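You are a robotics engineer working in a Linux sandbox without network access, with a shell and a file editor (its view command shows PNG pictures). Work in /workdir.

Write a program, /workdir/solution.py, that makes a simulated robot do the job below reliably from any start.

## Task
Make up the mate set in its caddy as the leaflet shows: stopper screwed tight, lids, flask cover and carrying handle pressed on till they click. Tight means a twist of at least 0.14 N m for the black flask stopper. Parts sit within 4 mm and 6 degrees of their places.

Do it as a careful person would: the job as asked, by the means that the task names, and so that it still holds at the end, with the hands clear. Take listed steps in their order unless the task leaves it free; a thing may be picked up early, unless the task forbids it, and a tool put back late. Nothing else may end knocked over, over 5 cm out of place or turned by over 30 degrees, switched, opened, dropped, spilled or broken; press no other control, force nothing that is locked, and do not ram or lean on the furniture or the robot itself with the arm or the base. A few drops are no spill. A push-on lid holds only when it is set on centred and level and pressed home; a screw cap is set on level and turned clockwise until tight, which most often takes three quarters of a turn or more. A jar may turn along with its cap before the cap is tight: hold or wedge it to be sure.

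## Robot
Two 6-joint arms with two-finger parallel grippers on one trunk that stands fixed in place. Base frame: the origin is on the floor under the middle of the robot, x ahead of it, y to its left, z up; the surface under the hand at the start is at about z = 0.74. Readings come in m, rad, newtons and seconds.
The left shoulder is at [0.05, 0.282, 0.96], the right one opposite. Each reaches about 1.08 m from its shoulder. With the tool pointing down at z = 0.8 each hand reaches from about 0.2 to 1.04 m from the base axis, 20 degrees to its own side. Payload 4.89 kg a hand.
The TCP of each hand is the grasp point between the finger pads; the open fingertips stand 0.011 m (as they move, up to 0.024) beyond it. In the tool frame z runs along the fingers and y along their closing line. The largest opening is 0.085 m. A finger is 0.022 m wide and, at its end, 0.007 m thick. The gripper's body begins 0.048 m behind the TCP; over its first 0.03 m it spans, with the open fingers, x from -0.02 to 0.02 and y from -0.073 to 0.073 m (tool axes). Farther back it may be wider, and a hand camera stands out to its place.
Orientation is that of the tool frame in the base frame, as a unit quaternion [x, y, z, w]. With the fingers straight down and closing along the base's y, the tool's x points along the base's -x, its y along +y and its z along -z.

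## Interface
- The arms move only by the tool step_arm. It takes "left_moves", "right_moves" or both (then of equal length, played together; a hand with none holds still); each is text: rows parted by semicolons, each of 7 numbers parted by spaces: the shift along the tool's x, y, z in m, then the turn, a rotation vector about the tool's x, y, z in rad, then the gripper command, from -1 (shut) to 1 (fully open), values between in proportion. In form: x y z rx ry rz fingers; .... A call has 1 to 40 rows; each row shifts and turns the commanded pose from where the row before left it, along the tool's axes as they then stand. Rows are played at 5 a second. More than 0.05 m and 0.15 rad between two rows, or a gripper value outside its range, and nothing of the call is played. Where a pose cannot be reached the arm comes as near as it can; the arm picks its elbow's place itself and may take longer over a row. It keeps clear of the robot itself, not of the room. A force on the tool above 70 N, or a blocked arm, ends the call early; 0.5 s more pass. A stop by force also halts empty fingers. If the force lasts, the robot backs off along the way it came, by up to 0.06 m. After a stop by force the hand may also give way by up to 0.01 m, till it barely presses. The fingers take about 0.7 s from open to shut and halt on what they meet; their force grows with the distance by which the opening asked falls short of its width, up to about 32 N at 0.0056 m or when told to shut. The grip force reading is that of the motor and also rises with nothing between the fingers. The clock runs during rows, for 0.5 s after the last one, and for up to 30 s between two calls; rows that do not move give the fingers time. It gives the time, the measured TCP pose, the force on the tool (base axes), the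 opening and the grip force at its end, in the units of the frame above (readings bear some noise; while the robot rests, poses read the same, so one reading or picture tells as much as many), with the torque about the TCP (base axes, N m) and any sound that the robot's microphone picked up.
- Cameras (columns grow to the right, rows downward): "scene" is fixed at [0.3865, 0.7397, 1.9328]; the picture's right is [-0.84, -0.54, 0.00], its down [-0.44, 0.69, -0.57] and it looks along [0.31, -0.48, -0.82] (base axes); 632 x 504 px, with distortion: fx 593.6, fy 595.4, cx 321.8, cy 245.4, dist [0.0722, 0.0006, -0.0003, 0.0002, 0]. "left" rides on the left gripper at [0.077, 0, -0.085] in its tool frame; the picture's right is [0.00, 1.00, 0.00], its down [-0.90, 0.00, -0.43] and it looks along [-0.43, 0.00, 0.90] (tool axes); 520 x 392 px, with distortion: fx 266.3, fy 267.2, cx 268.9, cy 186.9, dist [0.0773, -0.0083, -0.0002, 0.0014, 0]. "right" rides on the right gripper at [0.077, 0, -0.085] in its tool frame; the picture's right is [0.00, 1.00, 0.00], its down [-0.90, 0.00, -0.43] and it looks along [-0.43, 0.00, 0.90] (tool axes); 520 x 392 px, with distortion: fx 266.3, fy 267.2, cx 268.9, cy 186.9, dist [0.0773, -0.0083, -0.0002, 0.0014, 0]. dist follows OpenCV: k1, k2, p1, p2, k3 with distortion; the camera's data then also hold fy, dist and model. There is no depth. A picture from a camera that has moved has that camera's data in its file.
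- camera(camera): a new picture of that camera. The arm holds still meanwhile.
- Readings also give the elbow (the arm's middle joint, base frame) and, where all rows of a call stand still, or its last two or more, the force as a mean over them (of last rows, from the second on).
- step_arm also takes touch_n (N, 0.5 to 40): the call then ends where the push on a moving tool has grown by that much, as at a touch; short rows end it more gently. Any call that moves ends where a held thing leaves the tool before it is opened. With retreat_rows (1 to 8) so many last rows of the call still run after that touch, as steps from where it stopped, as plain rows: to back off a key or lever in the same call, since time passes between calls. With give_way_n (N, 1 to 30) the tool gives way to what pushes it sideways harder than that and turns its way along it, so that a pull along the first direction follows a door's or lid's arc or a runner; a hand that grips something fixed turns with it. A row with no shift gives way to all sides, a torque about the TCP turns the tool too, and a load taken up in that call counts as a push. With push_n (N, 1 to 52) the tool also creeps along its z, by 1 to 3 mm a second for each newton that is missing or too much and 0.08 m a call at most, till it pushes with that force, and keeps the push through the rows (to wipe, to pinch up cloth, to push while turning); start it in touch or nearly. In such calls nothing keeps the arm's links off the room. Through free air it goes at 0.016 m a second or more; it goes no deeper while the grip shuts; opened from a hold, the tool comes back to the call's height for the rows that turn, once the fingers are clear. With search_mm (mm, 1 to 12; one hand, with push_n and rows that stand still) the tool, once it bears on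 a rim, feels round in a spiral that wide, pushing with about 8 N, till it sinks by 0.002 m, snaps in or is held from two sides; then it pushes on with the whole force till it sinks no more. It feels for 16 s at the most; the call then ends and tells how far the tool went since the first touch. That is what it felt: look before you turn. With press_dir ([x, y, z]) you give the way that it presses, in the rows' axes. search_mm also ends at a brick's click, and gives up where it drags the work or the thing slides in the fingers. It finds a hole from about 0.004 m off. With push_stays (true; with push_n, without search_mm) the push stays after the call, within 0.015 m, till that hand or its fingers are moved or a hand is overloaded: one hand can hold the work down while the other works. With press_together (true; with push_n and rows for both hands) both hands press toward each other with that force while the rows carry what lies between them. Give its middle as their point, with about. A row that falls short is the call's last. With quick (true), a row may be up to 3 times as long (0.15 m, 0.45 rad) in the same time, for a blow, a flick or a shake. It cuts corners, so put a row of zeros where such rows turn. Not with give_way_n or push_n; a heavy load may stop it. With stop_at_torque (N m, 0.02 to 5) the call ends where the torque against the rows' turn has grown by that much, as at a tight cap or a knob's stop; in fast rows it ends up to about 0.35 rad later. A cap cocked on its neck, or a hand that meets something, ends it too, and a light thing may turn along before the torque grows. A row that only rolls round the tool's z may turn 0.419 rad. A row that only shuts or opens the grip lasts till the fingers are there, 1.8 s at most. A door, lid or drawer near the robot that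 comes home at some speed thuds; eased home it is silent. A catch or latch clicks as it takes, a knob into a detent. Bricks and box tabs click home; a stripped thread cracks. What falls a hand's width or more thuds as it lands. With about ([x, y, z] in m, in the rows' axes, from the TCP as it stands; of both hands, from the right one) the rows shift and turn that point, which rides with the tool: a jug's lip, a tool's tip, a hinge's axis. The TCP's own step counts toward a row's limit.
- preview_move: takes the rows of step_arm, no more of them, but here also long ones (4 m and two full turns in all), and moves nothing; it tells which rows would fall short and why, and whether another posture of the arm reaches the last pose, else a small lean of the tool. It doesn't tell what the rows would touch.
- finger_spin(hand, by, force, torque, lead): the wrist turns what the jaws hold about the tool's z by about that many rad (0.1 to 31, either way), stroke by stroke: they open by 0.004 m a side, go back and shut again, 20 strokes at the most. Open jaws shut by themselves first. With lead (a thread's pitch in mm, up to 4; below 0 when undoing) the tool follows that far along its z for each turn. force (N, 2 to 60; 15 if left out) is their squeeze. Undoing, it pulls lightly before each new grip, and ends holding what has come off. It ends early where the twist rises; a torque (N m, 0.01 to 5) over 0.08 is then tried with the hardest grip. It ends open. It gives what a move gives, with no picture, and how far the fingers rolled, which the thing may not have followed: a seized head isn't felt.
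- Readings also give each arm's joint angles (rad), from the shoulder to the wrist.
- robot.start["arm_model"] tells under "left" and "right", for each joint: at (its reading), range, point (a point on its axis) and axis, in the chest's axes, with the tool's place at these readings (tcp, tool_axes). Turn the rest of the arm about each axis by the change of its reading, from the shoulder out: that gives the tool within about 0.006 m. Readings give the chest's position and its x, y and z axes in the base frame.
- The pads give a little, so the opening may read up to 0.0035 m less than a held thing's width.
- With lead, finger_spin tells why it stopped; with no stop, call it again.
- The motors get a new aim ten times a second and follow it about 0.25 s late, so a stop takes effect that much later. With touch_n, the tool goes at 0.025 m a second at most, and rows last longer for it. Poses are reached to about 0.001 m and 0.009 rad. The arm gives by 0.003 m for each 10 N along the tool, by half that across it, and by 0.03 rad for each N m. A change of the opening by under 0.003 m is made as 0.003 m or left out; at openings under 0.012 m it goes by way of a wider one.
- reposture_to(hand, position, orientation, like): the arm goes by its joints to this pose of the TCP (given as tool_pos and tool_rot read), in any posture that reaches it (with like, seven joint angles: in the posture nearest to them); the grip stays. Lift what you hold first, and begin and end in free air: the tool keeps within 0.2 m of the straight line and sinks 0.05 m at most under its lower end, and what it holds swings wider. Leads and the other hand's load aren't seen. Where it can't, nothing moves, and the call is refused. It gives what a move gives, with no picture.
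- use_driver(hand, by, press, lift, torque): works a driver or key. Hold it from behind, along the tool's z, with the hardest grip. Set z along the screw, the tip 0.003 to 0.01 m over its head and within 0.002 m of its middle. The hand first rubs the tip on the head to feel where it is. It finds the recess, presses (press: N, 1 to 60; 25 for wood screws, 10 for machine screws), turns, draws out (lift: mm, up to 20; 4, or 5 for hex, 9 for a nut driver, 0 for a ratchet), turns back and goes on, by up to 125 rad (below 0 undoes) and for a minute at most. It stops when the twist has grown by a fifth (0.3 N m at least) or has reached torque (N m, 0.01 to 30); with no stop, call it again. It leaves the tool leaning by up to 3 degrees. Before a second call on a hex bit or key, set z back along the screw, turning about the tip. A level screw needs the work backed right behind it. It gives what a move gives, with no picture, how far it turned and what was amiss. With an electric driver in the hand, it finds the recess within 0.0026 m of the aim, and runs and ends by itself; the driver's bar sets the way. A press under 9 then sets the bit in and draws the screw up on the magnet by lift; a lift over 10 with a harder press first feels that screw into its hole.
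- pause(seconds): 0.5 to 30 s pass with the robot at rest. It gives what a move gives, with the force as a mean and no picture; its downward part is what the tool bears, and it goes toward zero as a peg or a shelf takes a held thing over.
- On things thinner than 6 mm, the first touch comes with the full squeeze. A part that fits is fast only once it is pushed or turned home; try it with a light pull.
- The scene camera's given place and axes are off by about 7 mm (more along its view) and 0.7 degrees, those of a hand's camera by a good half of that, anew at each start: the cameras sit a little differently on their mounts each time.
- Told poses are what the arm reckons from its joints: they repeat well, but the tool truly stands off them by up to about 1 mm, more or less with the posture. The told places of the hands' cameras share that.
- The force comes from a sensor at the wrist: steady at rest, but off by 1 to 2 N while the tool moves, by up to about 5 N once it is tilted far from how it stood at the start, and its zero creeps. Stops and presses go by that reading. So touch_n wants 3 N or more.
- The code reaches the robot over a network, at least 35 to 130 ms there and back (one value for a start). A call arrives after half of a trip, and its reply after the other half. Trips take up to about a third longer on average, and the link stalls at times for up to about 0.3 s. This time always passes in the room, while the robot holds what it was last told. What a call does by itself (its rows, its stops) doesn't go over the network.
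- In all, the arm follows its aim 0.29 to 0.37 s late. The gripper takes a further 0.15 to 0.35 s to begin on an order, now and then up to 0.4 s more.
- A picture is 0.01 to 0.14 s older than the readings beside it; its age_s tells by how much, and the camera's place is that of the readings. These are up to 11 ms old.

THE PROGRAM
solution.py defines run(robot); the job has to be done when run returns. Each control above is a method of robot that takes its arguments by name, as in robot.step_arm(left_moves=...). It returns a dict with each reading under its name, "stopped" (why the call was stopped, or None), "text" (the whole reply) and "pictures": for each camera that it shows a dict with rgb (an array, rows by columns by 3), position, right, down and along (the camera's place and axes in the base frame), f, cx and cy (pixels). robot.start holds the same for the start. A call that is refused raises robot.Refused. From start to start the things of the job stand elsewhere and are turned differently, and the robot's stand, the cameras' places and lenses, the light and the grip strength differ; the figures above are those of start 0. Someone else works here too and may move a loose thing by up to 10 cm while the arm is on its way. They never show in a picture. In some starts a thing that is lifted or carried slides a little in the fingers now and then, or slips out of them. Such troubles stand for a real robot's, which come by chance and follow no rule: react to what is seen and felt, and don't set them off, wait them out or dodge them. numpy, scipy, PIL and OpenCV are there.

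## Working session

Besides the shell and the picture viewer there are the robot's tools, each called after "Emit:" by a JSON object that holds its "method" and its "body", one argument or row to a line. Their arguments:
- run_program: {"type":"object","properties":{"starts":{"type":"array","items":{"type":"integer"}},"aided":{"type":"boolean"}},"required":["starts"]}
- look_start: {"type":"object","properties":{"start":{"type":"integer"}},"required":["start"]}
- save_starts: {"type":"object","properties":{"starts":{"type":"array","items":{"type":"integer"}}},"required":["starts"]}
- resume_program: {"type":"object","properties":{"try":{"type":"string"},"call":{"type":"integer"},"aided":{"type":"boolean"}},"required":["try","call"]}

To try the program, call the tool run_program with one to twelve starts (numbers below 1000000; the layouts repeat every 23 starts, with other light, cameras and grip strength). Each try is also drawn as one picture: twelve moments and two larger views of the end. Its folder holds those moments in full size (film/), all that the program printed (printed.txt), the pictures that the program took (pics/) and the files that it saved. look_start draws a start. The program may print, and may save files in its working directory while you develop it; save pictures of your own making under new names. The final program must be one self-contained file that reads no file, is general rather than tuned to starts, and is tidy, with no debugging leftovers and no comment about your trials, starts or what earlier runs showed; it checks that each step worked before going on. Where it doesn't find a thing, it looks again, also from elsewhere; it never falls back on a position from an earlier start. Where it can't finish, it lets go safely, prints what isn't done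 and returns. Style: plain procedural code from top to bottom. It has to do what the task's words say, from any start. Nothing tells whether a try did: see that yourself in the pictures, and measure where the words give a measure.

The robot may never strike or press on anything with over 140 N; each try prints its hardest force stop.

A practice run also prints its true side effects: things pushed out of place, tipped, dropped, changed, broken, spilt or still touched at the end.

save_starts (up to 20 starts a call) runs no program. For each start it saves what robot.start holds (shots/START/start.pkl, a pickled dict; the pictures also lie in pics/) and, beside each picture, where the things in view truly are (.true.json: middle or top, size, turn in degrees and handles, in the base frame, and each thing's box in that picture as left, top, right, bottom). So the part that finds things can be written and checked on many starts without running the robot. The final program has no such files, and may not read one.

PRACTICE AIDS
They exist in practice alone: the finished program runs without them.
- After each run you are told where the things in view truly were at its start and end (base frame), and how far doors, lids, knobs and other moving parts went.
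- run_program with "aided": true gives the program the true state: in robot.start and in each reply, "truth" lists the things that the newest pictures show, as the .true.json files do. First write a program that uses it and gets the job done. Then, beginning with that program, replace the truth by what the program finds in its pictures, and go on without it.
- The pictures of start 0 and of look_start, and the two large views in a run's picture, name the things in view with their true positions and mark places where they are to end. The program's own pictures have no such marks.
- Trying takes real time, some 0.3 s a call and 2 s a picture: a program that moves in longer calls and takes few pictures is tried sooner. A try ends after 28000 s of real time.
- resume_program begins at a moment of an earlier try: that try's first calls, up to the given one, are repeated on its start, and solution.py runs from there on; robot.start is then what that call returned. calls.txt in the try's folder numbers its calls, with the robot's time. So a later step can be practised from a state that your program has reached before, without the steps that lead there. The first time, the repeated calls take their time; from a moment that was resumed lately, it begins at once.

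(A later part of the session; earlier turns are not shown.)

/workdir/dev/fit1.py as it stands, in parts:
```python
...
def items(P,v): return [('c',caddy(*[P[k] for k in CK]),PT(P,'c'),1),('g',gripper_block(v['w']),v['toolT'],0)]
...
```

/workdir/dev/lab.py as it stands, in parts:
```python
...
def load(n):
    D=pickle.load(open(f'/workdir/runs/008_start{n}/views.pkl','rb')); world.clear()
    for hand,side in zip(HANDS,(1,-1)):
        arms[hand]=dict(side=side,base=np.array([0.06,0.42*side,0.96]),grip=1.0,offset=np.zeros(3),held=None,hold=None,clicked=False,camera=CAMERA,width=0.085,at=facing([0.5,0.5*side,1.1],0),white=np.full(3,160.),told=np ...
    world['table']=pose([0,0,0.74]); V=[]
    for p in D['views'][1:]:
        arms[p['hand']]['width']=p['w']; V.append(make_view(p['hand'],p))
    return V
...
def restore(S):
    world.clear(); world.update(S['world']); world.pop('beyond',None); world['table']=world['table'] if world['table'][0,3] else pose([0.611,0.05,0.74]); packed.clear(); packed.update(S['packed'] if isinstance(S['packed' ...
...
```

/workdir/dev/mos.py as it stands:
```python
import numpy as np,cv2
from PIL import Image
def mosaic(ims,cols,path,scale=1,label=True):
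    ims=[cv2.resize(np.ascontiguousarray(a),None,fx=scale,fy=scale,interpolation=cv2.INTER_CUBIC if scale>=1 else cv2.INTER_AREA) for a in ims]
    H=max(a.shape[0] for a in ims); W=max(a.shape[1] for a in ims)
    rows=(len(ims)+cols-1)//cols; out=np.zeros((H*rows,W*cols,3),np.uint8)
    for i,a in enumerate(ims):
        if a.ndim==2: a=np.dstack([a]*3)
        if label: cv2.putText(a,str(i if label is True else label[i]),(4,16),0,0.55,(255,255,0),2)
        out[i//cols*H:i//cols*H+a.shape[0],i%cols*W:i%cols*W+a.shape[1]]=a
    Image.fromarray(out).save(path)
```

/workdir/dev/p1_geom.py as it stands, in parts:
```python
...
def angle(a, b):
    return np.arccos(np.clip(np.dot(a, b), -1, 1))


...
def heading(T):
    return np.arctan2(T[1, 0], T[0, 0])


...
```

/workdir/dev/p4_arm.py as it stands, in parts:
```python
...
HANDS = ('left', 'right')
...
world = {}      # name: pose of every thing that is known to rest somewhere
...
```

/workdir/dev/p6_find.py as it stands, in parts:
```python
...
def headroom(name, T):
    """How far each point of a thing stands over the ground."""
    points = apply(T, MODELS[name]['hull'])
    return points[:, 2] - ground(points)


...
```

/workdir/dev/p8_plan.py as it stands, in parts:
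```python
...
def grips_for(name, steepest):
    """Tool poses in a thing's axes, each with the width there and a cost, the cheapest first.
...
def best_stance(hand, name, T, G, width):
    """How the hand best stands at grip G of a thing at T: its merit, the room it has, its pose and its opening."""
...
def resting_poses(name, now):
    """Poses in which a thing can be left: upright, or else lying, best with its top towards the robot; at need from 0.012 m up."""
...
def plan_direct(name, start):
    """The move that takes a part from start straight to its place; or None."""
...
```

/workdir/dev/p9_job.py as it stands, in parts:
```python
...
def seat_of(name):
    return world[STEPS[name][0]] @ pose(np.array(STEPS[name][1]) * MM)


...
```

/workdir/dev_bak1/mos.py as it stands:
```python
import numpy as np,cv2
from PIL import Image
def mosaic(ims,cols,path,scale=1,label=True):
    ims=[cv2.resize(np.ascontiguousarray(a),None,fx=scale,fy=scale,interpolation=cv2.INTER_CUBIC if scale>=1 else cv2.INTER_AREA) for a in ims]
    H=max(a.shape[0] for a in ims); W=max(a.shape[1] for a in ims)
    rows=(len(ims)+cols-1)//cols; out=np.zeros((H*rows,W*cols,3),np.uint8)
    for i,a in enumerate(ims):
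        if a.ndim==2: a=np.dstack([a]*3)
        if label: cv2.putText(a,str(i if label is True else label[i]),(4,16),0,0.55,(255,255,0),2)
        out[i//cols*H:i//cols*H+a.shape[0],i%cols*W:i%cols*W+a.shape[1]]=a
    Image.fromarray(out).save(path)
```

```bash
cd /workdir/dev; cat > x85.py <<'E'
exec(open('/workdir/dev/lab.py').read())
S=pickle.load(open('/workdir/runs/034_start156/state_459.pkl','rb')); restore(S); name='straw'
np.set_printoptions(precision=1,suppress=True,linewidth=200)
for n,T in world.items(): print(n,T[:3,3]*1000,T[:3,2]*100, np.degrees(heading(T)))
seat=seat_of(name); print('seat',seat[:3,3]*1000)
t0=time.time()
for G,w,c in grips_for(name,150):
    p=np.degrees(angle(G[:3,2],-Z))
    out=[]
    for hand in HANDS:
        a=best_stance(hand,name,world[name],G,w); b=best_stance(hand,name,seat,G,w)
        out.append((a[1]*1000,b[1]*1000))
    if max(max(o) for o in out)>0 and p>=30: print('%.0f'%p,G[:3,3]*1000,'%.2f'%c,np.array(out).ravel())
print(time.time()-t0)
E
export OMP_NUM_THREADS=1 OPENBLAS_NUM_THREADS=1; python x85.py | awk 'NR<25 || NR%2==0' | head -130
```

```text
table [611.5  43.3 740. ] [ -0.   0. 100.] -1.0451825563423359e-05
left board [815.2 362.5 750.4] [  0.    0.1 100. ] -3.366690169607407
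right board [ 830.2 -268.   750.7] [ -0.2   0.2 100. ] -0.09600130458455695
leaflet [1071.4  105.7  741. ] [49.6 -2.9 86.8] -3.4293114045110795
handle [ 830.5 -369.2  751.4] [ -0.   -0.1 100. ] 0.2695764087293691
brush [929.7 435.7 750.5] [ -0.  -0. 100.] 0.2704690195062872
tub and wall [611.5  43.3 740. ] [ -0.   0. 100.] -1.0451825563423359e-05
chain [611.5  43.3 740. ] [ -0.   0. 100.] -1.0451825563423359e-05
caddy [742.3  29.6 740.3] [ -0.   0. 100.] 89.8801027716566
divider 1 [742.1 -38.4 748.3] [ -0.   0. 100.] 89.8801027716566
divider 2 [742.3  29.6 748.3] [ -0.   0. 100.] 89.8801027716566
divider 3 [742.4  97.6 748.3] [ -0.   0. 100.] 89.8801027716566
green tin [741.6  -4.2 748.3] [ -0.   0. 100.] 89.8801027716566
red tin [744.1  64.7 748.3] [ -0.   0. 100.] 89.8801027716566
mate [742.5 131.8 748.3] [ -0.   0. 100.] 89.8801027716566
flask [739.7 -73.1 748.3] [ -0.   0. 100.] 89.8801027716566
stopper [739.7 -73.1 877.3] [ -0.   0. 100.] 89.8801027716566
pourer 1 [742.3  -3.6 817.3] [ -0.   0. 100.] 89.8801027716566
pourer 2 [744.3  65.1 817.3] [ -0.   0. 100.] 89.8801027716566
red lid [743.7  64.6 812.8] [ -0.   0. 100.] 89.8801027716566
green lid [741.7  -3.8 812.8] [ -0.   0. 100.] 89.8801027716566
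cover [740.3 -72.8 874.3] [ -0.   0. 100.] 89.8801027716566
straw [902.4 183.  747.5] [-20.5 -97.8  -2.7] 160.51883285621298
seat [792.1 -38.5 746.3]
40 [  6.7   0.  140. ] 0.70 [-1000.     11.2 -1000.      6. ]
45 [  7.4   0.  139.4] 0.79 [-1000.     11.3 -1000.      5.9]
50 [  8.    0.  138.7] 0.87 [-1000.     10.  -1000.      6.9]
55 [  8.6   0.  138. ] 0.96 [-1000.     9. -1000.     7.]
60 [  9.    0.  137.2] 1.05 [-1000.     10.2 -1000.      7. ]
35 [ 18.    0.  141.6] 1.11 [-1000.     12.  -1000.     11.3]
60 [ -9.    0.  137.2] 1.15 [-1000.     10.2 -1000.      1.8]
35 [12.3  0.  95.6] 1.21 [-1000.      4.2 -1000.     -0.8]
70 [  9.8   0.  135.6] 1.22 [-1000.      7.  -1000.      1.4]
45 [ 20.1   0.  138.2] 1.29 [-1000.     10.1 -1000.     11.5]
40 [-19.2   0.  139.9] 1.30 [-1000.    12. -1000.     7.]
70 [ -9.8   0.  135.6] 1.32 [-1000.  -1000.  -1000.      1.4]
45 [-20.1   0.  138.2] 1.39 [-1000.     10.1 -1000.      8. ]
40 [-13.8   0.   94.4] 1.40 [-1000.      5.8 -1000.      0.1]
50 [-20.9   0.  136.4] 1.47 [-1000.     12.  -1000.      6.9]
45 [-15.2   0.   93.2] 1.49 [-1000.      5.2 -1000.      2.7]
60 [ 22.1   0.  132.7] 1.55 [-1000.     11.1 -1000.     11.1]
55 [-21.6   0.  134.6] 1.56 [-1000.     11.1 -1000.      5.9]
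40 [ 8.9  0.  93.1] 1.60 [-1000.      2.4 -1000.  -1000. ]
65 [ 22.4   0.  130.7] 1.63 [-1000.      9.9 -1000.      9.9]
60 [-22.1   0.  132.7] 1.65 [-1000.     12.  -1000.      3.5]
45 [10.9  0.  92.2] 1.69 [-1000.      4.4 -1000.      0.6]
70 [ 22.6   0.  128.8] 1.72 [-1000.      0.3 -1000.     -2.5]
60 [-18.6   0.   88.7] 1.75 [-1000.      1.8 -1000.  -1000. ]
45 [-10.9   0.   92.2] 1.79 [-1000.      4.4 -1000.      0.6]
55 [14.6  0.  90. ] 1.86 [-1000.      2.4 -1000.  -1000. ]
80 [ 22.3   0.  124.8] 1.90 [    0.2 -1000.  -1000.  -1000. ]
60 [16.3  0.  88.7] 1.95 [-1000.      1.4 -1000.  -1000. ]
85 [ 22.    0.  122.9] 1.98 [    0.5 -1000.  -1000.  -1000. ]
80 [-22.3   0.  124.8] 2.00 [    0.2 -1000.  -1000.  -1000. ]
90 [ 21.4   0.  121. ] 2.07 [    0.9 -1000.  -1000.  -1000. ]
85 [21.4  0.  79.9] 2.08 [    1.1 -1000.  -1000.  -1000. ]
90 [-21.4   0.  121. ] 2.17 [    0.9 -1000.  -1000.  -1000. ]
85 [-21.4   0.   79.9] 2.18 [    1.1 -1000.  -1000.  -1000. ]
90 [-21.4   0.   78. ] 2.27 [    2. -1000. -1000. -1000.]
100 [21.1  0.  74.3] 2.35 [    0.8 -1000.  -1000.  -1000. ]
85 [22.7  0.  80. ] 2.38 [    2.4 -1000.  -1000.  -1000. ]
100 [-21.1   0.   74.3] 2.45 [    0.8 -1000.  -1000.  -1000. ]
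85 [-22.7   0.   80. ] 2.48 [    2.4 -1000.  -1000.  -1000. ]
90 [-23.4   0.   78. ] 2.57 [    4. -1000. -1000. -1000.]
95 [-24.1   0.   75.9] 2.66 [    4.4 -1000.  -1000.  -1000. ]
100 [-24.5   0.   73.8] 2.75 [    4.1 -1000.  -1000.  -1000. ]
105 [-24.7   0.   71.7] 2.83 [    3.9 -1000.  -1000.  -1000. ]
110 [-24.8   0.   69.5] 2.92 [    3.7 -1000.  -1000.  -1000. ]
115 [-24.6   0.   67.3] 3.01 [    3.5 -1000.  -1000.  -1000. ]
120 [-24.3   0.   65.2] 3.09 [    3.3 -1000.  -1000.  -1000. ]
125 [-23.8   0.   63.1] 3.18 [    3.1 -1000.  -1000.  -1000. ]
130 [-23.1   0.   61.1] 3.27 [    2.9 -1000.  -1000.  -1000. ]
145 [20.   0.  55.4] 3.43 [    2.6 -1000.  -1000.  -1000. ]
9.368851661682129
```

```bash
cd /workdir/dev; cat > x86.py <<'E'
exec(open('/workdir/dev/lab.py').read())
S=pickle.load(open('/workdir/runs/034_start156/state_459.pkl','rb')); restore(S); name='straw'
np.set_printoptions(precision=1,suppress=True,linewidth=200)
seat=seat_of(name)
t0=time.time()
goals=resting_poses(name,world[name])
for T in goals[:12]: print(T[:3,3]*1000,T[:3,2]*100, headroom(name,T).min()*1000, bool(plan_direct(name,T)))
T=goals[0]
for G,w,c in grips_for(name,90):
    p=np.degrees(angle(G[:3,2],-Z))
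    out=[]
    for hand in ['right']:
        a=best_stance(hand,name,T,G,w); b=best_stance(hand,name,seat,G,w)
        out.append((a[1]*1000,b[1]*1000))
    if max(max(o) for o in out)>0 and p>=30: print('%.0f'%p,G[:3,3]*1000,'%.2f'%c,np.array(out).ravel())
print(time.time()-t0)
E
export OMP_NUM_THREADS=1 OPENBLAS_NUM_THREADS=1; python x86.py | head -150; grep -n "def settle" -A22 p*.py; grep -n "def headroom" -A8 p*.py
```

```text
[ 925.  -215.   757.3] [-100.    0.    0.] 0.0 True
[ 865.  -215.   757.3] [-100.    0.    0.] 0.0 True
[ 925.  -275.   757.3] [-100.    0.    0.] 0.0 True
[ 865.  -275.   757.3] [-100.    0.    0.] 0.0 True
[ 922.4 -308.3  757.3] [-76.5  64.4   0. ] 0.0 True
[847.4 351.7 757. ] [-76.5  64.4   0. ] 0.0 True
[922.4 126.7 746.6] [-76.5  64.4   0. ] 0.0 True
[ 847.4 -308.3  757.3] [-76.5  64.4   0. ] 0.0 True
[ 862.4 -211.7  757.3] [-76.5 -64.4   0. ] 0.0 False
[847.4 388.3 757. ] [-76.5 -64.4   0. ] 0.0 True
[ 922.4 -211.7  757.3] [-76.5 -64.4   0. ] 0.0 False
[ 802.4 -211.7  757.3] [-76.5 -64.4   0. ] 0.0 False
35 [  6.    0.  140.6] 0.61 [-1000.      3.8]
40 [  6.7   0.  140. ] 0.70 [-1000.     6.]
35 [ -6.    0.  140.6] 0.71 [-1000.      3.2]
45 [  7.4   0.  139.4] 0.79 [-1000.      5.9]
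40 [ -6.7   0.  140. ] 0.80 [-1000.      3.8]
50 [  8.    0.  138.7] 0.87 [-1000.      6.9]
45 [ -7.4   0.  139.4] 0.89 [-1000.      3.5]
55 [  8.6   0.  138. ] 0.96 [-1000.     7.]
50 [ -8.    0.  138.7] 0.97 [-1000.      3.5]
60 [  9.    0.  137.2] 1.05 [-1000.     7.]
55 [ -8.6   0.  138. ] 1.06 [-1000.      0.6]
35 [ 18.    0.  141.6] 1.11 [-1000.     11.3]
65 [  9.5   0.  136.4] 1.13 [-1000.     7.]
60 [ -9.    0.  137.2] 1.15 [-1000.      1.8]
40 [ 19.2   0.  139.9] 1.20 [ 1.7 11. ]
35 [-18.    0.  141.6] 1.21 [-1000.      8.4]
70 [  9.8   0.  135.6] 1.22 [-1000.      1.4]
65 [ -9.5   0.  136.4] 1.23 [-1000.      0.5]
45 [ 20.1   0.  138.2] 1.29 [ 1.8 11.5]
40 [13.8  0.  94.4] 1.30 [-1000.      0.1]
40 [-19.2   0.  139.9] 1.30 [-1000.     7.]
70 [ -9.8   0.  135.6] 1.32 [-1000.      1.4]
50 [ 20.9   0.  136.4] 1.37 [ 1.9 10.5]
45 [-20.1   0.  138.2] 1.39 [-1000.     8.]
45 [15.2  0.  93.2] 1.39 [-1000.      2.7]
40 [-13.8   0.   94.4] 1.40 [-1000.      0.1]
55 [ 21.6   0.  134.6] 1.46 [ 2.  10.8]
50 [-20.9   0.  136.4] 1.47 [-1000.      6.9]
50 [16.4  0.  91.8] 1.47 [-1000.      4.5]
45 [-15.2   0.   93.2] 1.49 [-1000.      2.7]
60 [ 22.1   0.  132.7] 1.55 [ 2.1 11.1]
55 [-21.6   0.  134.6] 1.56 [-1000.      5.9]
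50 [-16.4   0.   91.8] 1.57 [-1000.      4.5]
65 [ 22.4   0.  130.7] 1.63 [0.6 9.9]
60 [-22.1   0.  132.7] 1.65 [-1000.      3.5]
45 [10.9  0.  92.2] 1.69 [-1000.      0.6]
65 [-22.4   0.  130.7] 1.73 [-1000.      3.5]
50 [12.8  0.  91.2] 1.77 [-1000.      2.5]
45 [-10.9   0.   92.2] 1.79 [-1000.      0.6]
50 [-12.8   0.   91.2] 1.87 [-1000.      2.5]
85 [ 22.    0.  122.9] 1.98 [    1.3 -1000. ]
90 [ 21.4   0.  121. ] 2.07 [    1.9 -1000. ]
85 [21.4  0.  79.9] 2.08 [    0.9 -1000. ]
90 [21.4  0.  78. ] 2.17 [    1.8 -1000. ]
85 [22.7  0.  80. ] 2.38 [    2. -1000.]
90 [23.4  0.  78. ] 2.47 [    3.6 -1000. ]
90 [-23.4   0.   78. ] 2.57 [    0.4 -1000. ]
23.698856115341187
p6_find.py:61:def settle(m, R, point, places):
p6_find.py-62-    """Poses of a model, turned by R, that rest on the ground with that point of the model over each of the places."""
p6_find.py-63-    hull = (m['hull'] - point) @ R[:3, :3].T
p6_find.py-64-    feet = hull[hull[:, 2] < hull[:, 2].min() + 0.012]
p6_find.py-65-    feet = np.vstack([feet[::len(feet) // 40 + 1], feet[feet[:, 2].argmin()]])
p6_find.py-66-    poses = np.tile(R, (len(places), 1, 1))
p6_find.py-67-    poses[:, :3, 3] = places - R[:3, :3] @ point
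p6_find.py-68-    poses[:, 2, 3] += (ground(places[:, None] + feet) - places[:, None, 2] - feet[:, 2]).max(1)
p6_find.py-69-    return poses
p6_find.py-70-
p6_find.py-71-
p6_find.py-72-def around(count, tilt, span=2 * np.pi):
p6_find.py-73-    return [turn(Z * (a - np.pi) * span / 2 / np.pi) @ turn(tilt) for a in circle(count)]
p6_find.py-74-
p6_find.py-75-
p6_find.py-76-def attitudes(m):
p6_find.py-77-    """The ways in which a thing of this kind may stand or lie."""
p6_find.py-78-    if m['kind'] == 'board':
p6_find.py-79-        return around(18, Z * 0, np.pi / 2)
p6_find.py-80-    if m['kind'] == 'leaflet':
p6_find.py-81-        return around(12, Y * 0.52, np.pi / 3)
p6_find.py-82-    if m['kind'] == 'caddy':
p6_find.py-83-        return around(48, Z * 0)
p6_find.py:180:def headroom(name, T):
p6_find.py-181-    """How far each point of a thing stands over the ground."""
p6_find.py-182-    points = apply(T, MODELS[name]['hull'])
p6_find.py-183-    return points[:, 2] - ground(points)
p6_find.py-184-
p6_find.py-185-
p6_find.py-186-def refine(name, views, T, spans):
p6_find.py-187-    """The pose near T that suits the views best without sinking into the ground."""
p6_find.py-188-    if MODELS[name]['kind'] in ('board', 'caddy', 'leaflet'):
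```

```bash
cd /workdir/runs; grep -E "^plan (straw|brush)" */log.txt | awk '$5>25' | grep -v 034_start156 | cut -c1-140; sed -n '/==== straw call 459/,/==== straw call 669/p' 034_start156/log.txt | cut -c1-170 | head -90
```

```text
024_start89/log.txt:plan brush left pitch 85 lean 5/85 roll -99/4 open 36/36 room 1.8/11.9 to [700.7   0.4 745.9]
025_start23/log.txt:plan straw left pitch 65 lean 25/65 roll 93/153 open 31/31 room 2.0/11.8 to [802.3 -20.  745.9]
025_start23/log.txt:plan brush left pitch 60 lean 30/60 roll 64/43 open 19/36 room 2.2/11.9 to [782.4 114.5 745.9]
025_start23/log.txt:plan brush left pitch 60 lean 30/60 roll 64/43 open 19/36 room 2.4/11.9 to [782.2 115.6 745.8]
025_start23/log.txt:plan brush left pitch 45 lean 45/45 roll -116/-49 open 19/36 room 2.0/11.9 to [782.1 115.7 745.8]
025_start54/log.txt:plan straw left pitch 115 lean 19/25 roll 1/146 open 31/31 room 10.7/4.4 to [847.4 261.7 756.6]
025_start54/log.txt:plan straw left pitch 115 lean 18/25 roll -1/147 open 31/31 room 10.5/4.2 to [877.4 246.7 756.7]
025_start54/log.txt:plan straw left pitch 115 lean 20/25 roll 8/147 open 31/31 room 9.3/4.3 to [877.4 246.7 756.6]
025_start54/log.txt:plan brush left pitch 115 lean 19/25 roll -8/146 open 36/36 room 7.9/4.6 to [867.6 254.9 756.8]
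025_start55/log.txt:plan brush left pitch 90 lean 11/0 roll 18/-42 open 19/36 room 2.6/5.6 to [852.6 254.9 757.9]
025_start55/log.txt:plan brush left pitch 90 lean 11/0 roll 18/-42 open 19/36 room 2.6/5.7 to [852.6 254.9 758.1]
025_start55/log.txt:plan brush left pitch 40 lean 50/40 roll -45/-134 open 36/36 room 1.7/10.5 to [808.3  -0.8 746. ]
025_start55/log.txt:plan brush right pitch 40 lean 50/40 roll 34/71 open 36/36 room 1.1/10.2 to [812.6 -10.3 746.3]
025_start60/log.txt:plan brush left pitch 40 lean 51/40 roll 114/47 open 36/36 room 6.3/10.8 to [694.8   9.9 746.1]
026_start13/log.txt:plan straw left pitch 75 lean 20/75 roll 83/22 open 31/31 room 3.3/7.0 to [731.9  50.7 745.8]
026_start71/log.txt:plan straw left pitch 115 lean 26/25 roll 166/-15 open 21/31 room 4.4/2.6 to [880.  490.  757.4]
026_start71/log.txt:plan straw left pitch 110 lean 16/20 roll -10/136 open 31/31 room 7.8/4.3 to [922.4 381.7 757.5]
026_start71/log.txt:plan straw left pitch 115 lean 26/25 roll 166/-15 open 21/31 room 4.4/2.7 to [880.  490.  757.4]
026_start80/log.txt:plan straw left pitch 115 lean 52/25 roll 159/-8 open 31/31 room 10.0/3.9 to [880.  415.  756.2]
026_start80/log.txt:plan straw left pitch 90 lean 2/90 roll -9/-0 open 31/31 room 1.1/11.6 to [683.1 108.8 745.8]
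026_start80/log.txt:plan straw left pitch 90 lean 3/8 roll -6/167 open 31/14 room 3.1/3.5 to [880. 415. 756.]
026_start80/log.txt:plan straw left pitch 90 lean 2/0 roll -11/-10 open 31/31 room 3.4/5.3 to [880. 415. 756.]
026_start80/log.txt:plan straw left pitch 90 lean 2/8 roll -11/167 open 31/14 room 3.5/3.5 to [880. 415. 756.]
028_start108/log.txt:plan brush right pitch 65 lean 26/65 roll -65/-150 open 36/36 room 1.4/11.9 to [787.8 -20.4 746.2]
028_start113/log.txt:plan brush left pitch 55 lean 36/55 roll 67/40 open 36/36 room 1.2/11.9 to [781.3 125.6 745.9]
032_start137/log.txt:plan brush left pitch 110 lean 47/20 roll 20/2 open 19/36 room 3.6/4.7 to [912.3 250.  746.7]
032_start137/log.txt:plan brush left pitch 85 lean 6/85 roll 3/7 open 36/36 room 2.4/11.9 to [732.2 188.1 746. ]
==== straw call 459 t 1028
#463 pic left
#465 pic left
#467 pic left
  inspect straw [0. 0. 0.] [0. 0. 0.] n270 e78 w71 c79
     rest straw [886.7 108.6 745.3] 
plan straw left pitch 85 lean 7/12 roll 93/32 open 31/14 room 2.3/1.5 to [ 865.  -215.   757.3]
#470 pic left
  near straw [0.4 0.5 0.1] [ 0.1 -0.  -0.1] n103 e78 w66 c79
#472 t1092 step l {'touch_n': 6} F [ 0.3 -0.7  0.6] M [7. 5. 3.] w30.4 
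#473 pic left
  near straw [-0.2 -0.   0. ] [-0.  -0.  -0.1] n212 e80 w71 c78
#474 t1094 step l {'touch_n': 4} F [-0.1 -0.6  1.3] M [6. 0. 3.] w30.4 stop 4: touch
ground True 2.9
width 7.1 6.6
grip off [-0.3 -0.3  2.8 -0.6  3.3 -8.2]
#478 pic left
  load0 straw [ 0.2 -0.  -0.1] [-0.  0. -0.] n53 e82 w75 c68
#480 pic left
  load0 straw [-0.   0.1  0. ] [-0. -0.  0.] n55 e82 w75 c65
#482 t1110 step l {'touch_n': 5} F [ 0.2 -0.6  1.4] M [11.  0.  5.] w7.1 stop 11: touch
down -1.3
#485 pic left
  near straw [ 0.1  0.9 -0.1] [0.3 0.3 0.3] n107 e74 w56 c78
#488 pic left
#490 pic left
#493 pic left
  inspect straw [0. 0. 0.] [0. 0. 0.] n270 e53 w53 c75
     rest straw [789.6 401.3 755.8] 
plan straw left pitch 85 lean 7/12 roll -51/32 open 31/14 room 2.4/1.5 to [ 865.  -215.   757.3]
#496 pic left
  near straw [ 0.3 -0.3 -0.1] [0.2 0.2 0.3] n109 e73 w57 c78
#498 t1164 step l {'touch_n': 6} F [-0.1 -0.8  0.6] M [11.  0.  5.] w30.4 
#499 pic left
  near straw [ 0.3 -0.5 -0.1] [0.4 0.5 0.2] n208 e69 w60 c77
#500 t1166 step l {'touch_n': 4} F [ 0.4 -0.9  1.5] M [12.  8.  4.] w30.4 stop 4: touch
ground True 3.6
width 7.1 6.6
grip off [ 0.3  0.7  2.2  1.  -5.2 -3. ]
#504 pic left
  load0 straw [-0.1  0.1 -0. ] [-0. -0.  0.] n53 e85 w72 c65
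#506 pic left
  load0 straw [0. 0. 0.] [-0.  0.  0.] n52 e81 w73 c64
#508 t1178 step l {'touch_n': 5} F [ 0.3 -0.7  1.4] M [7. 5. 4.] w7.1 stop 11: touch
down -1.3
#511 pic left
  near straw [ 0.4  0.6 -0. ] [0.2 0.2 0.3] n102 e72 w60 c77
#514 pic left
#516 pic left
#519 pic left
  inspect straw [0. 0. 0.] [0. 0. 0.] n273 e53 w52 c75
     rest straw [789.8 400.9 755.8] 
plan straw left pitch 85 lean 7/12 roll -51/32 open 31/14 room 2.4/1.5 to [ 865.  -215.   757.3]
#522 pic left
  near straw [ 0.3  0.1 -0.1] [0.6 0.7 0.2] n101 e73 w57 c77
#524 t1227 step l {'touch_n': 6} F [-0.3 -0.4  0.8] M [ 4. -1.  3.] w31.3 
#525 pic left
  near straw [ 0.1 -0.2 -0. ] [ 0.2  0.2 -0.5] n210 e70 w61 c76
#526 t1229 step l {'touch_n': 4} F [-0.2 -0.8  1.4] M [7. 0. 4.] w31.3 stop 4: touch
ground True 3.0
width 7.1 6.6
grip off [  0.3   1.    2.4  -2.8   9.6 -12. ]
#530 pic left
  load0 straw [0.2 0.1 0. ] [-0.   0.   0.1] n50 e82 w68 c65
#532 pic left
  load0 straw [ 0.2  0.1 -0. ] [-0.  0.  0.] n50 e81 w69 c66
#534 t1242 step l {'touch_n': 5} F [-0.2 -0.6  1.2] M [ 4. -1.  4.] w7.1 stop 12: touch
down -1.5
#537 pic left
  near straw [ 0.4  0.1 -0.1] [-0.   1.   0.4] n101 e75 w62 c78
#540 pic left
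#542 pic left
#544 pic left
  inspect straw [0. 0. 0.] [0. 0. 0.] n273 e59 w56 c76
     rest straw [804.8 429.9 755.9] 
plan straw left pitch 85 lean 7/12 roll -12/32 open 31/14 room 2.2/1.5 to [ 865.  -215.   757.3]
#547 pic left
  near straw [ 0.9  0.5 -0. ] [-0.   0.1  0.8] n101 e76 w59 c77
#549 t1290 step l {'touch_n': 6} F [-0.4 -0.6  0.8] M [ 4. -2.  4.] w30.9 
#550 pic left
  near straw [ 0.5 -0.2 -0.2] [ 0.  -0.1  0.2] n209 e75 w61 c74
#551 t1292 step l {'touch_n': 4} F [ 0.6 -0.2  1.1] M [-2.  6.  5.] w30.9 stop 4: touch
ground True 0.9
width 7.1 6.6
grip off [0.2 0.4 0.8 4.4 1.1 6.2]
#555 pic left
  load0 straw [-0.   0.1 -0.1] [-0.   0.   0.1] n50 e84 w72 c64
#557 pic left
  load0 straw [-0.1  0.2 -0. ] [-0.  -0.   0.1] n50 e84 w73 c65
#559 t1309 step l {'touch_n': 5} F [ 0.  -0.8  0.7] M [ 4. -6.  6.] w6.7 stop 12: touch
```

```bash
cd /workdir/dev; cat p7_track.py
```

```text
# ---------------------------------------------------------------- keeping track of the room

SURVEYS = [   # for the left hand: x, y, yaw, lean and opening
    [(0.72, 0.33, 0, 0, 0.085), (0.84, 0.33, 0, 0.2, 0.085), (0.80, 0.42, 1.4, 0, 0.06), (0.78, 0.30, -1.57, 0, 0.03),
     (0.72, 0.05, -1.3, 0.1, 0.085), (0.78, 0.20, 2.4, 0, 0.085), (0.84, 0.16, -0.2, 0.65, 0.085)],
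    [(0.62, 0.45, 0.5, 0, 0.085), (0.80, 0.55, 0.5, 0.2, 0.085), (0.88, 0.40, -0.5, 0.3, 0.06), (0.88, 0.15, 0.6, 0.2, 0.03),
     (0.80, 0.05, -0.3, 0.2, 0.085), (0.64, 0.10, 0, 0, 0.085), (0.70, 0.30, -2.2, 0, 0.085)]]
RACKS = {'divider 1': ('left board', 10, -75), 'divider 2': ('left board', 55, -75), 'divider 3': ('left board', 100, -75),
         'straw': ('left board', 110, 20), 'brush': ('left board', 110, 80), 'handle': ('right board', 0, -100)}
FIXTURES = ('left board', 'right board', 'leaflet')
LOOSE = ('caddy', 'handle', *DIVIDERS, 'straw', 'brush', 'flask', 'mate', 'green tin', 'red tin', 'green lid', 'red lid',
         'stopper', *POURERS, 'cover')
RESTING = np.array([0.006, 0.006, 0.0005, 0.02, 0.02, 0.05])
STANDING = np.array([0.006, 0.006, 0.0003, 0.0007, 0.0007, 0.05])
FIRM = np.array([0.0004, 0.0002, 0.0004, 0.003, 0.004, 0.003])
SLID = np.array([0.0002, 0.0002, 0.002, 0.003, 0.003, 0.003])
SWUNG = np.array([0.004, 0.0002, 0.002, 0.003, 0.06, 0.003])
WATCHED = np.array([0.003, 0.002, 0.003, 0.04, 0.04, 0.02])
NEAR, FAR = (3, 2, 2), (12, 8, 5, 3, 2)     # how many pixels off an edge is looked for, round by round
OWN_LOOK = [   # what may have become of a load: its slide along the fingers (mm), its play, the spans, and a handicap
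    (0, FIRM, NEAR, 0), (2.5, SLID, NEAR, 0.14), (5, SLID, NEAR, 0.14), (8, SLID, NEAR, 0.14), (11, SLID, FAR, 0.16),
    (0, SWUNG, NEAR, 0.28), (0, SWUNG, FAR, 0.29), (6, SWUNG, FAR, 0.36)]
OTHERS_LOOK = [(0, WATCHED, NEAR, 0), (0, WATCHED, FAR, 0.03), (4, WATCHED, NEAR, 0.05), (8, WATCHED, FAR, 0.08)]

packed = {}     # name: what it is packed on, and its place there
done = set()    # the parts that are home and fast, and the caddy once it stands at its working place


def look(robot, hand):
    """Takes a picture with a hand's camera, whose place also tells the tool's pose more finely than the readings."""
    arm = arms[hand]
    view = arm['view'] = make_view(hand, robot.camera(camera=hand)['pictures'][hand])
    arm['offset'] = 0.7 * arm['offset'] + 0.3 * (view['tool'][:3, 3] - arm['told'][:3, 3])
    arm['at'] = view['tool']
    return view


def park(robot, hand):
    """Takes a hand out of the other's way; with a load it stays over the table."""
    goal = facing([table_edge() + 0.11 if arms[hand]['held'] else 0.5, 0.5 * arms[hand]['side'], 1.1], 0)
    while arms[hand]['held'] and goal[2, 3] < 1.25 and clearance(hand, goal[None], arms[hand]['width'], load_of(hand))[0] < 0.02:
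        goal[2, 3] += 0.03
    if np.linalg.norm(arms[hand]['at'][:3, 3] - goal[:3, 3]) > 0.02:
        travel(robot, hand, goal)


def survey(robot, number):
    """Pictures of the whole table from each hand that is free."""
    views = []
    for hand in HANDS:
        if not arms[hand]['held']:
            park(robot, other(hand))
            for x, y, yaw, lean, width in SURVEYS[number % 2]:
                goal = facing([x, 0.06 + y * arms[hand]['side'], 1.09], yaw * arms[hand]['side'], lean)
                if clearance(hand, goal[None], WIDEST)[0] > 0.01:
                    arms[hand]['grip'] = 2 * width / WIDEST - 1
                    travel(robot, hand, goal)
                    views.append(look(robot, hand))
    return views


def calibrate(views):
    """Corrects the camera mounts and the poses of all things together."""
    poses = {name: levelled(name, T) if name in LOOSE else T for name, T in world.items() if name in LOOSE + FIXTURES[:2]}
    priors = {name: (T, play_of(name, T)) for name, T in poses.items()}
    world.update(fit(views, priors, (5, 3, 2, 2), HANDS))


def play_of(name, T):
    """How far a thing that rests at that pose may be off."""
    return STANDING if name in packed or abs(T[2, 2]) > 1 - 1e-9 else RESTING


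def bedded(name, T):
    """The nearest pose in which a thing rests on the ground alone, if it is that near to one; or None."""
    middle = apply(T, MODELS[name]['centre'])
    x, y, _ = (apply(T, MODELS[name]['hull']) - middle).T
    rises = np.c_[np.ones(len(x)), y, -x]
    change = linprog([1, 0, 0], -rises, headroom(name, T), bounds=[(-0.01, 0.01), (-0.15, 0.15), (-0.15, 0.15)]).x
    if change is not None and np.abs(rises @ change).max() < 0.008:
        return pose(middle + Z * change[0]) @ turn(np.r_[change[1:], 0]) @ pose(-middle) @ T


def levelled(name, T):
    """The pose, made exact if the thing is packed or seems to stand or lie on level ground."""
    m = MODELS[name]
    if name in packed:
        seat = world[packed[name][0]] @ packed[name][1]
        return pose(np.r_[T[:2, 3], seat[2, 3]], seat[:3, :3]) if m['kind'] == 'round' else seat
    up = unit(T[2, :3] * (np.abs(T[2, :3]) > 0.12))
    lying = bedded(name, T) if name in RACKS and abs(up[2]) < 0.5 else None
    if lying is not None:
        return lying
    level = T @ pose(m['centre']) @ swing(up, T[2, :3]) @ pose(-m['centre'])
    points = apply(level, m['hull'])
    under = ground(points[points[:, 2] < points[:, 2].min() + 0.006])
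    gap = points[:, 2].min() - under[0]
    return pose(-Z * gap) @ level if abs(up[2]) in (0, 1) and np.ptp(under) == 0 and abs(gap) < 0.006 else T


def usual_poses(name):
    """Where a thing would be in its rack, and in its seat."""
    places = [(RACKS[name][0], (*RACKS[name][1:], 0))] if name in RACKS else []
    places += [STEPS[name][:2]] if name in STEPS and done else []
    return [world[host] @ pose(np.array(at) * MM) for host, at in places if host in world]


def missing():
    return [name for name in FIXTURES + LOOSE if name not in world and name not in [arm['held'] for arm in arms.values()]]


def find_missing(views, names):
    for name in missing():
        if name in names and search(name, views, usual_poses(name)) and name in LOOSE:
            world[name] = levelled(name, world[name])


def find_table(views):
    """Finds the table's edges, starting from the boards on it. What stands at its ends goes with it."""
    guesses = [world[board][:3, 3] - [0.213, 0.3125 * side, 0.011] for board, side in zip(FIXTURES, BOTH) if board in world]
    if guesses:
        T = pose([*np.mean(guesses, axis=0)[:2], world['table'][2, 3]])
        T = fit(views, {'table': (T, np.array([0.02, 0.02] + [1e-5] * 4))}, (18, 10, 5, 3))['table']
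        world['table'] = world['tub and wall'] = world['chain'] = T


def learn_room(robot):
    """The first survey: finds the cameras' mounts and everything on the table."""
    world['table'] = world['unseen'] = pose([0.6, 0, 0.74])
    for hand in HANDS:
        glide(robot, hand, raised(hand, arms[hand]['at'], 1.09))
    views = []
    for number in range(2):
        views += survey(robot, number)
        for hand in HANDS if number == 0 else ():
            find_mount(hand, [view for view in views if view['hand'] == hand][1:4])
        unseen = world.pop('unseen')
        for names in (FIXTURES[:2] + ('caddy',), FIXTURES + LOOSE):
            find_missing(views, names)
            calibrate(views)
        find_table(views)
        dev_report(views)  # DEV
        if not missing():
            return
        world['unseen'] = unseen
    del world['unseen']


def move_in_mind(name, T):
    """Notes a new pose of a thing, and with it that of everything that is packed on it."""
    change, world[name] = T @ inverse(world[name]), T
    for part in [part for part in packed if packed[part][0] == name]:
        move_in_mind(part, change @ world[part])


def fitted(name, views, T, play, spans, pivot=None):
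    """The verdict on the pose near T that the views show, with that pose."""
    T = fit(views, {name: (T, play)}, spans, pivot=pivot)[name]
    verdict = judge(views, name, T)
    return dict(verdict, pose=T, merit=verdict['edges'] + verdict['weakest'])


def borne_out(verdict):
    """Enough for a thing that is expected at that very place, even in shade."""
    return verdict['count'] > 7 and verdict['edges'] > 0.4 and verdict['edges'] + max(verdict['colour'], verdict['weakest'] - 0.2) > 0.88


def confirm(name, views):
    """Corrects a thing's pose from the views; tells whether it is still there. A far fit must beat a near one clearly."""
    T = levelled(name, world[name])
    near, far = (fitted(name, views, T, play_of(name, T), spans) for spans in (NEAR, FAR))
    best = far if far['merit'] > near['merit'] + 0.15 else near
    dev_verdict('far' if best is far else 'near', name, T, best['pose'], best)  # DEV
    if borne_out(best):
        move_in_mind(name, best['pose'])
    return borne_out(best)


def expect(name, views):
    if not confirm(name, views):
        raise Trouble('the %s is not where it should be' % name)


def confirm_load(hand, views):
    """Makes sure of the held thing, and corrects its pose in the fingers if it has slid or swung there."""
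    arm, tool = arms[hand], arms[hand]['at']
    name, cases = arm['held'], OWN_LOOK if views[0]['hand'] == hand else OTHERS_LOOK
    trials = [fitted(name, views, tool @ pose(Z * slide * MM) @ arm['hold'], play, spans, tool) for slide, play, spans, _ in cases]
    k = np.argmax([trial['merit'] - case[3] for trial, case in zip(trials, cases)])
    dev_verdict('load%d' % k, name, tool @ arm['hold'], trials[k]['pose'], trials[k], tool)  # DEV
    if not borne_out(trials[k]):
        raise Trouble('the %s does not sit in the fingers as it was taken' % name)
    if cases[k][1] is not FIRM:
        arm['hold'] = inverse(tool) @ trials[k]['pose']
    dev_held(hand, tool @ arm['hold'])  # DEV
    for view in views:
        view['loads'][name] = tool @ arm['hold']


def look_again(robot, number):
    """A new survey after a mishap: what is no longer where it was is looked for."""
    views = survey(robot, number)
    for name in [name for name in FIXTURES[:2] + LOOSE if name in world]:
        near = best_views(views, apply(world[name], MODELS[name]['centre']), 4)
        if name in packed:
            world[name] = levelled(name, world[name])
            verdict, laden = judge(near, name, world[name]), name in [host for host, _ in packed.values()]
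            dev_verdict('packed', name, world[name], world[name], verdict)  # DEV
            gone = verdict['edges'] < 0.37 if name in SLENDER else verdict['edges'] < 0.25 and verdict['colour'] < 0.4
            if verdict['count'] > 40 and gone and not laden:
                del packed[name], world[name]
                done.discard(name)
        elif near and not confirm(name, near):
            lost.setdefault(name, apply(world[name], MODELS[name]['centre']))
            before = {part: world.pop(part) for part in [name] + (list(packed) if name == 'caddy' else [])}
            if name in FIXTURES + ('caddy',):
                now = world[name] if search(name, views) else before[name]
                world.update(before)
                move_in_mind(name, now)
    find_missing(views, FIXTURES + LOOSE)
    dev_report(views)  # DEV


def look_round(robot, hand, points, things):
    """Pictures of those points of the room, past the things, from up to three sides."""
    middle, views = (points.min(0) + points.max(0)) / 2, []
    reach = np.linalg.norm(points - middle, axis=1).max()
    tools = np.array([facing(middle, yaw, lean) @ pose(-Z * (back + reach))
                      for yaw in circle(12) for lean in (0, 0.35, 0.7, 1.05) for back in (0.09, 0.2)])
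    set_fingers(robot, hand, WIDEST)
    tools = tools[clearance(hand, tools, WIDEST) > 0.025]
    shares = np.array([in_sight(taken_from(arms[hand]['view'], U), points, things).mean() for U in tools])
    rays = (tools @ CAMERA)[:, :3, 3] - middle
    merits = shares ** 3 * rays[:, 2] / dot(rays, rays) ** 1.5
    rays /= np.linalg.norm(rays, axis=1, keepdims=True)
    while len(views) < 3 and merits.any():
        k = merits.argmax()
        with contextlib.suppress(Trouble):
            travel(robot, hand, tools[k])
            views.append(look(robot, hand))
            merits *= np.minimum(np.linalg.norm(rays - rays[k], axis=1), 0.8)
        merits[k] = 0
    if not views:
        raise Trouble('there is no way to take a close look')
    return views


def close_views(robot, name, points):
    """Pictures of points at which a thing is expected, by the nearer hand."""
    hand = min(HANDS, key=lambda hand: np.linalg.norm(arms[hand]['base'] - points.mean(0)))
    park(robot, other(hand))
    return look_round(robot, hand, points, {known: T for known, T in world.items() if known != name})


def inspect(robot, name):
    """Looks closely at a thing, to tell how it stands or lies. If it is not to be seen there, also where it was lost."""
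    m, found = MODELS[name], []
    if name in world:
        T = world[name]
        views = close_views(robot, name, apply(T, m['hull'][::4]))
        place = apply(T, patch_of(m).mean(0))
        found = findings(name, views, [T] + rough_poses(name, views, place, attitudes(m))[:18], (9, 6, 3, 2, 2))
        if name in lost and not certain(found):
            found += findings(name, views, odd_poses(name, views, place), (9, 6, 3, 2, 2))
        if name in lost and not certain(found):
            found += sightings(name, views)
    if name in lost and not found:
        world.pop(name, None)
        place = np.r_[lost[name][:2], world['table'][2, 3] + 0.05]
        views = close_views(robot, name, np.array([place + compass(a) * out for a in circle(12) for out in (0.03, 0.08)]))
        found = sightings(name, views)
        log('hunt', [(round(f['evidence']), round(f['edges'] * 100)) for f in found])  # DEV
    if not adopt_best(name, found):
        world.pop(name, None)
        raise Trouble('the %s is not to be seen' % name)
    world[name] = levelled(name, world[name])
    dev_verdict('inspect', name, world[name], world[name], judge(views, name, world[name]))  # DEV
    dev_rest(name)  # DEV
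```

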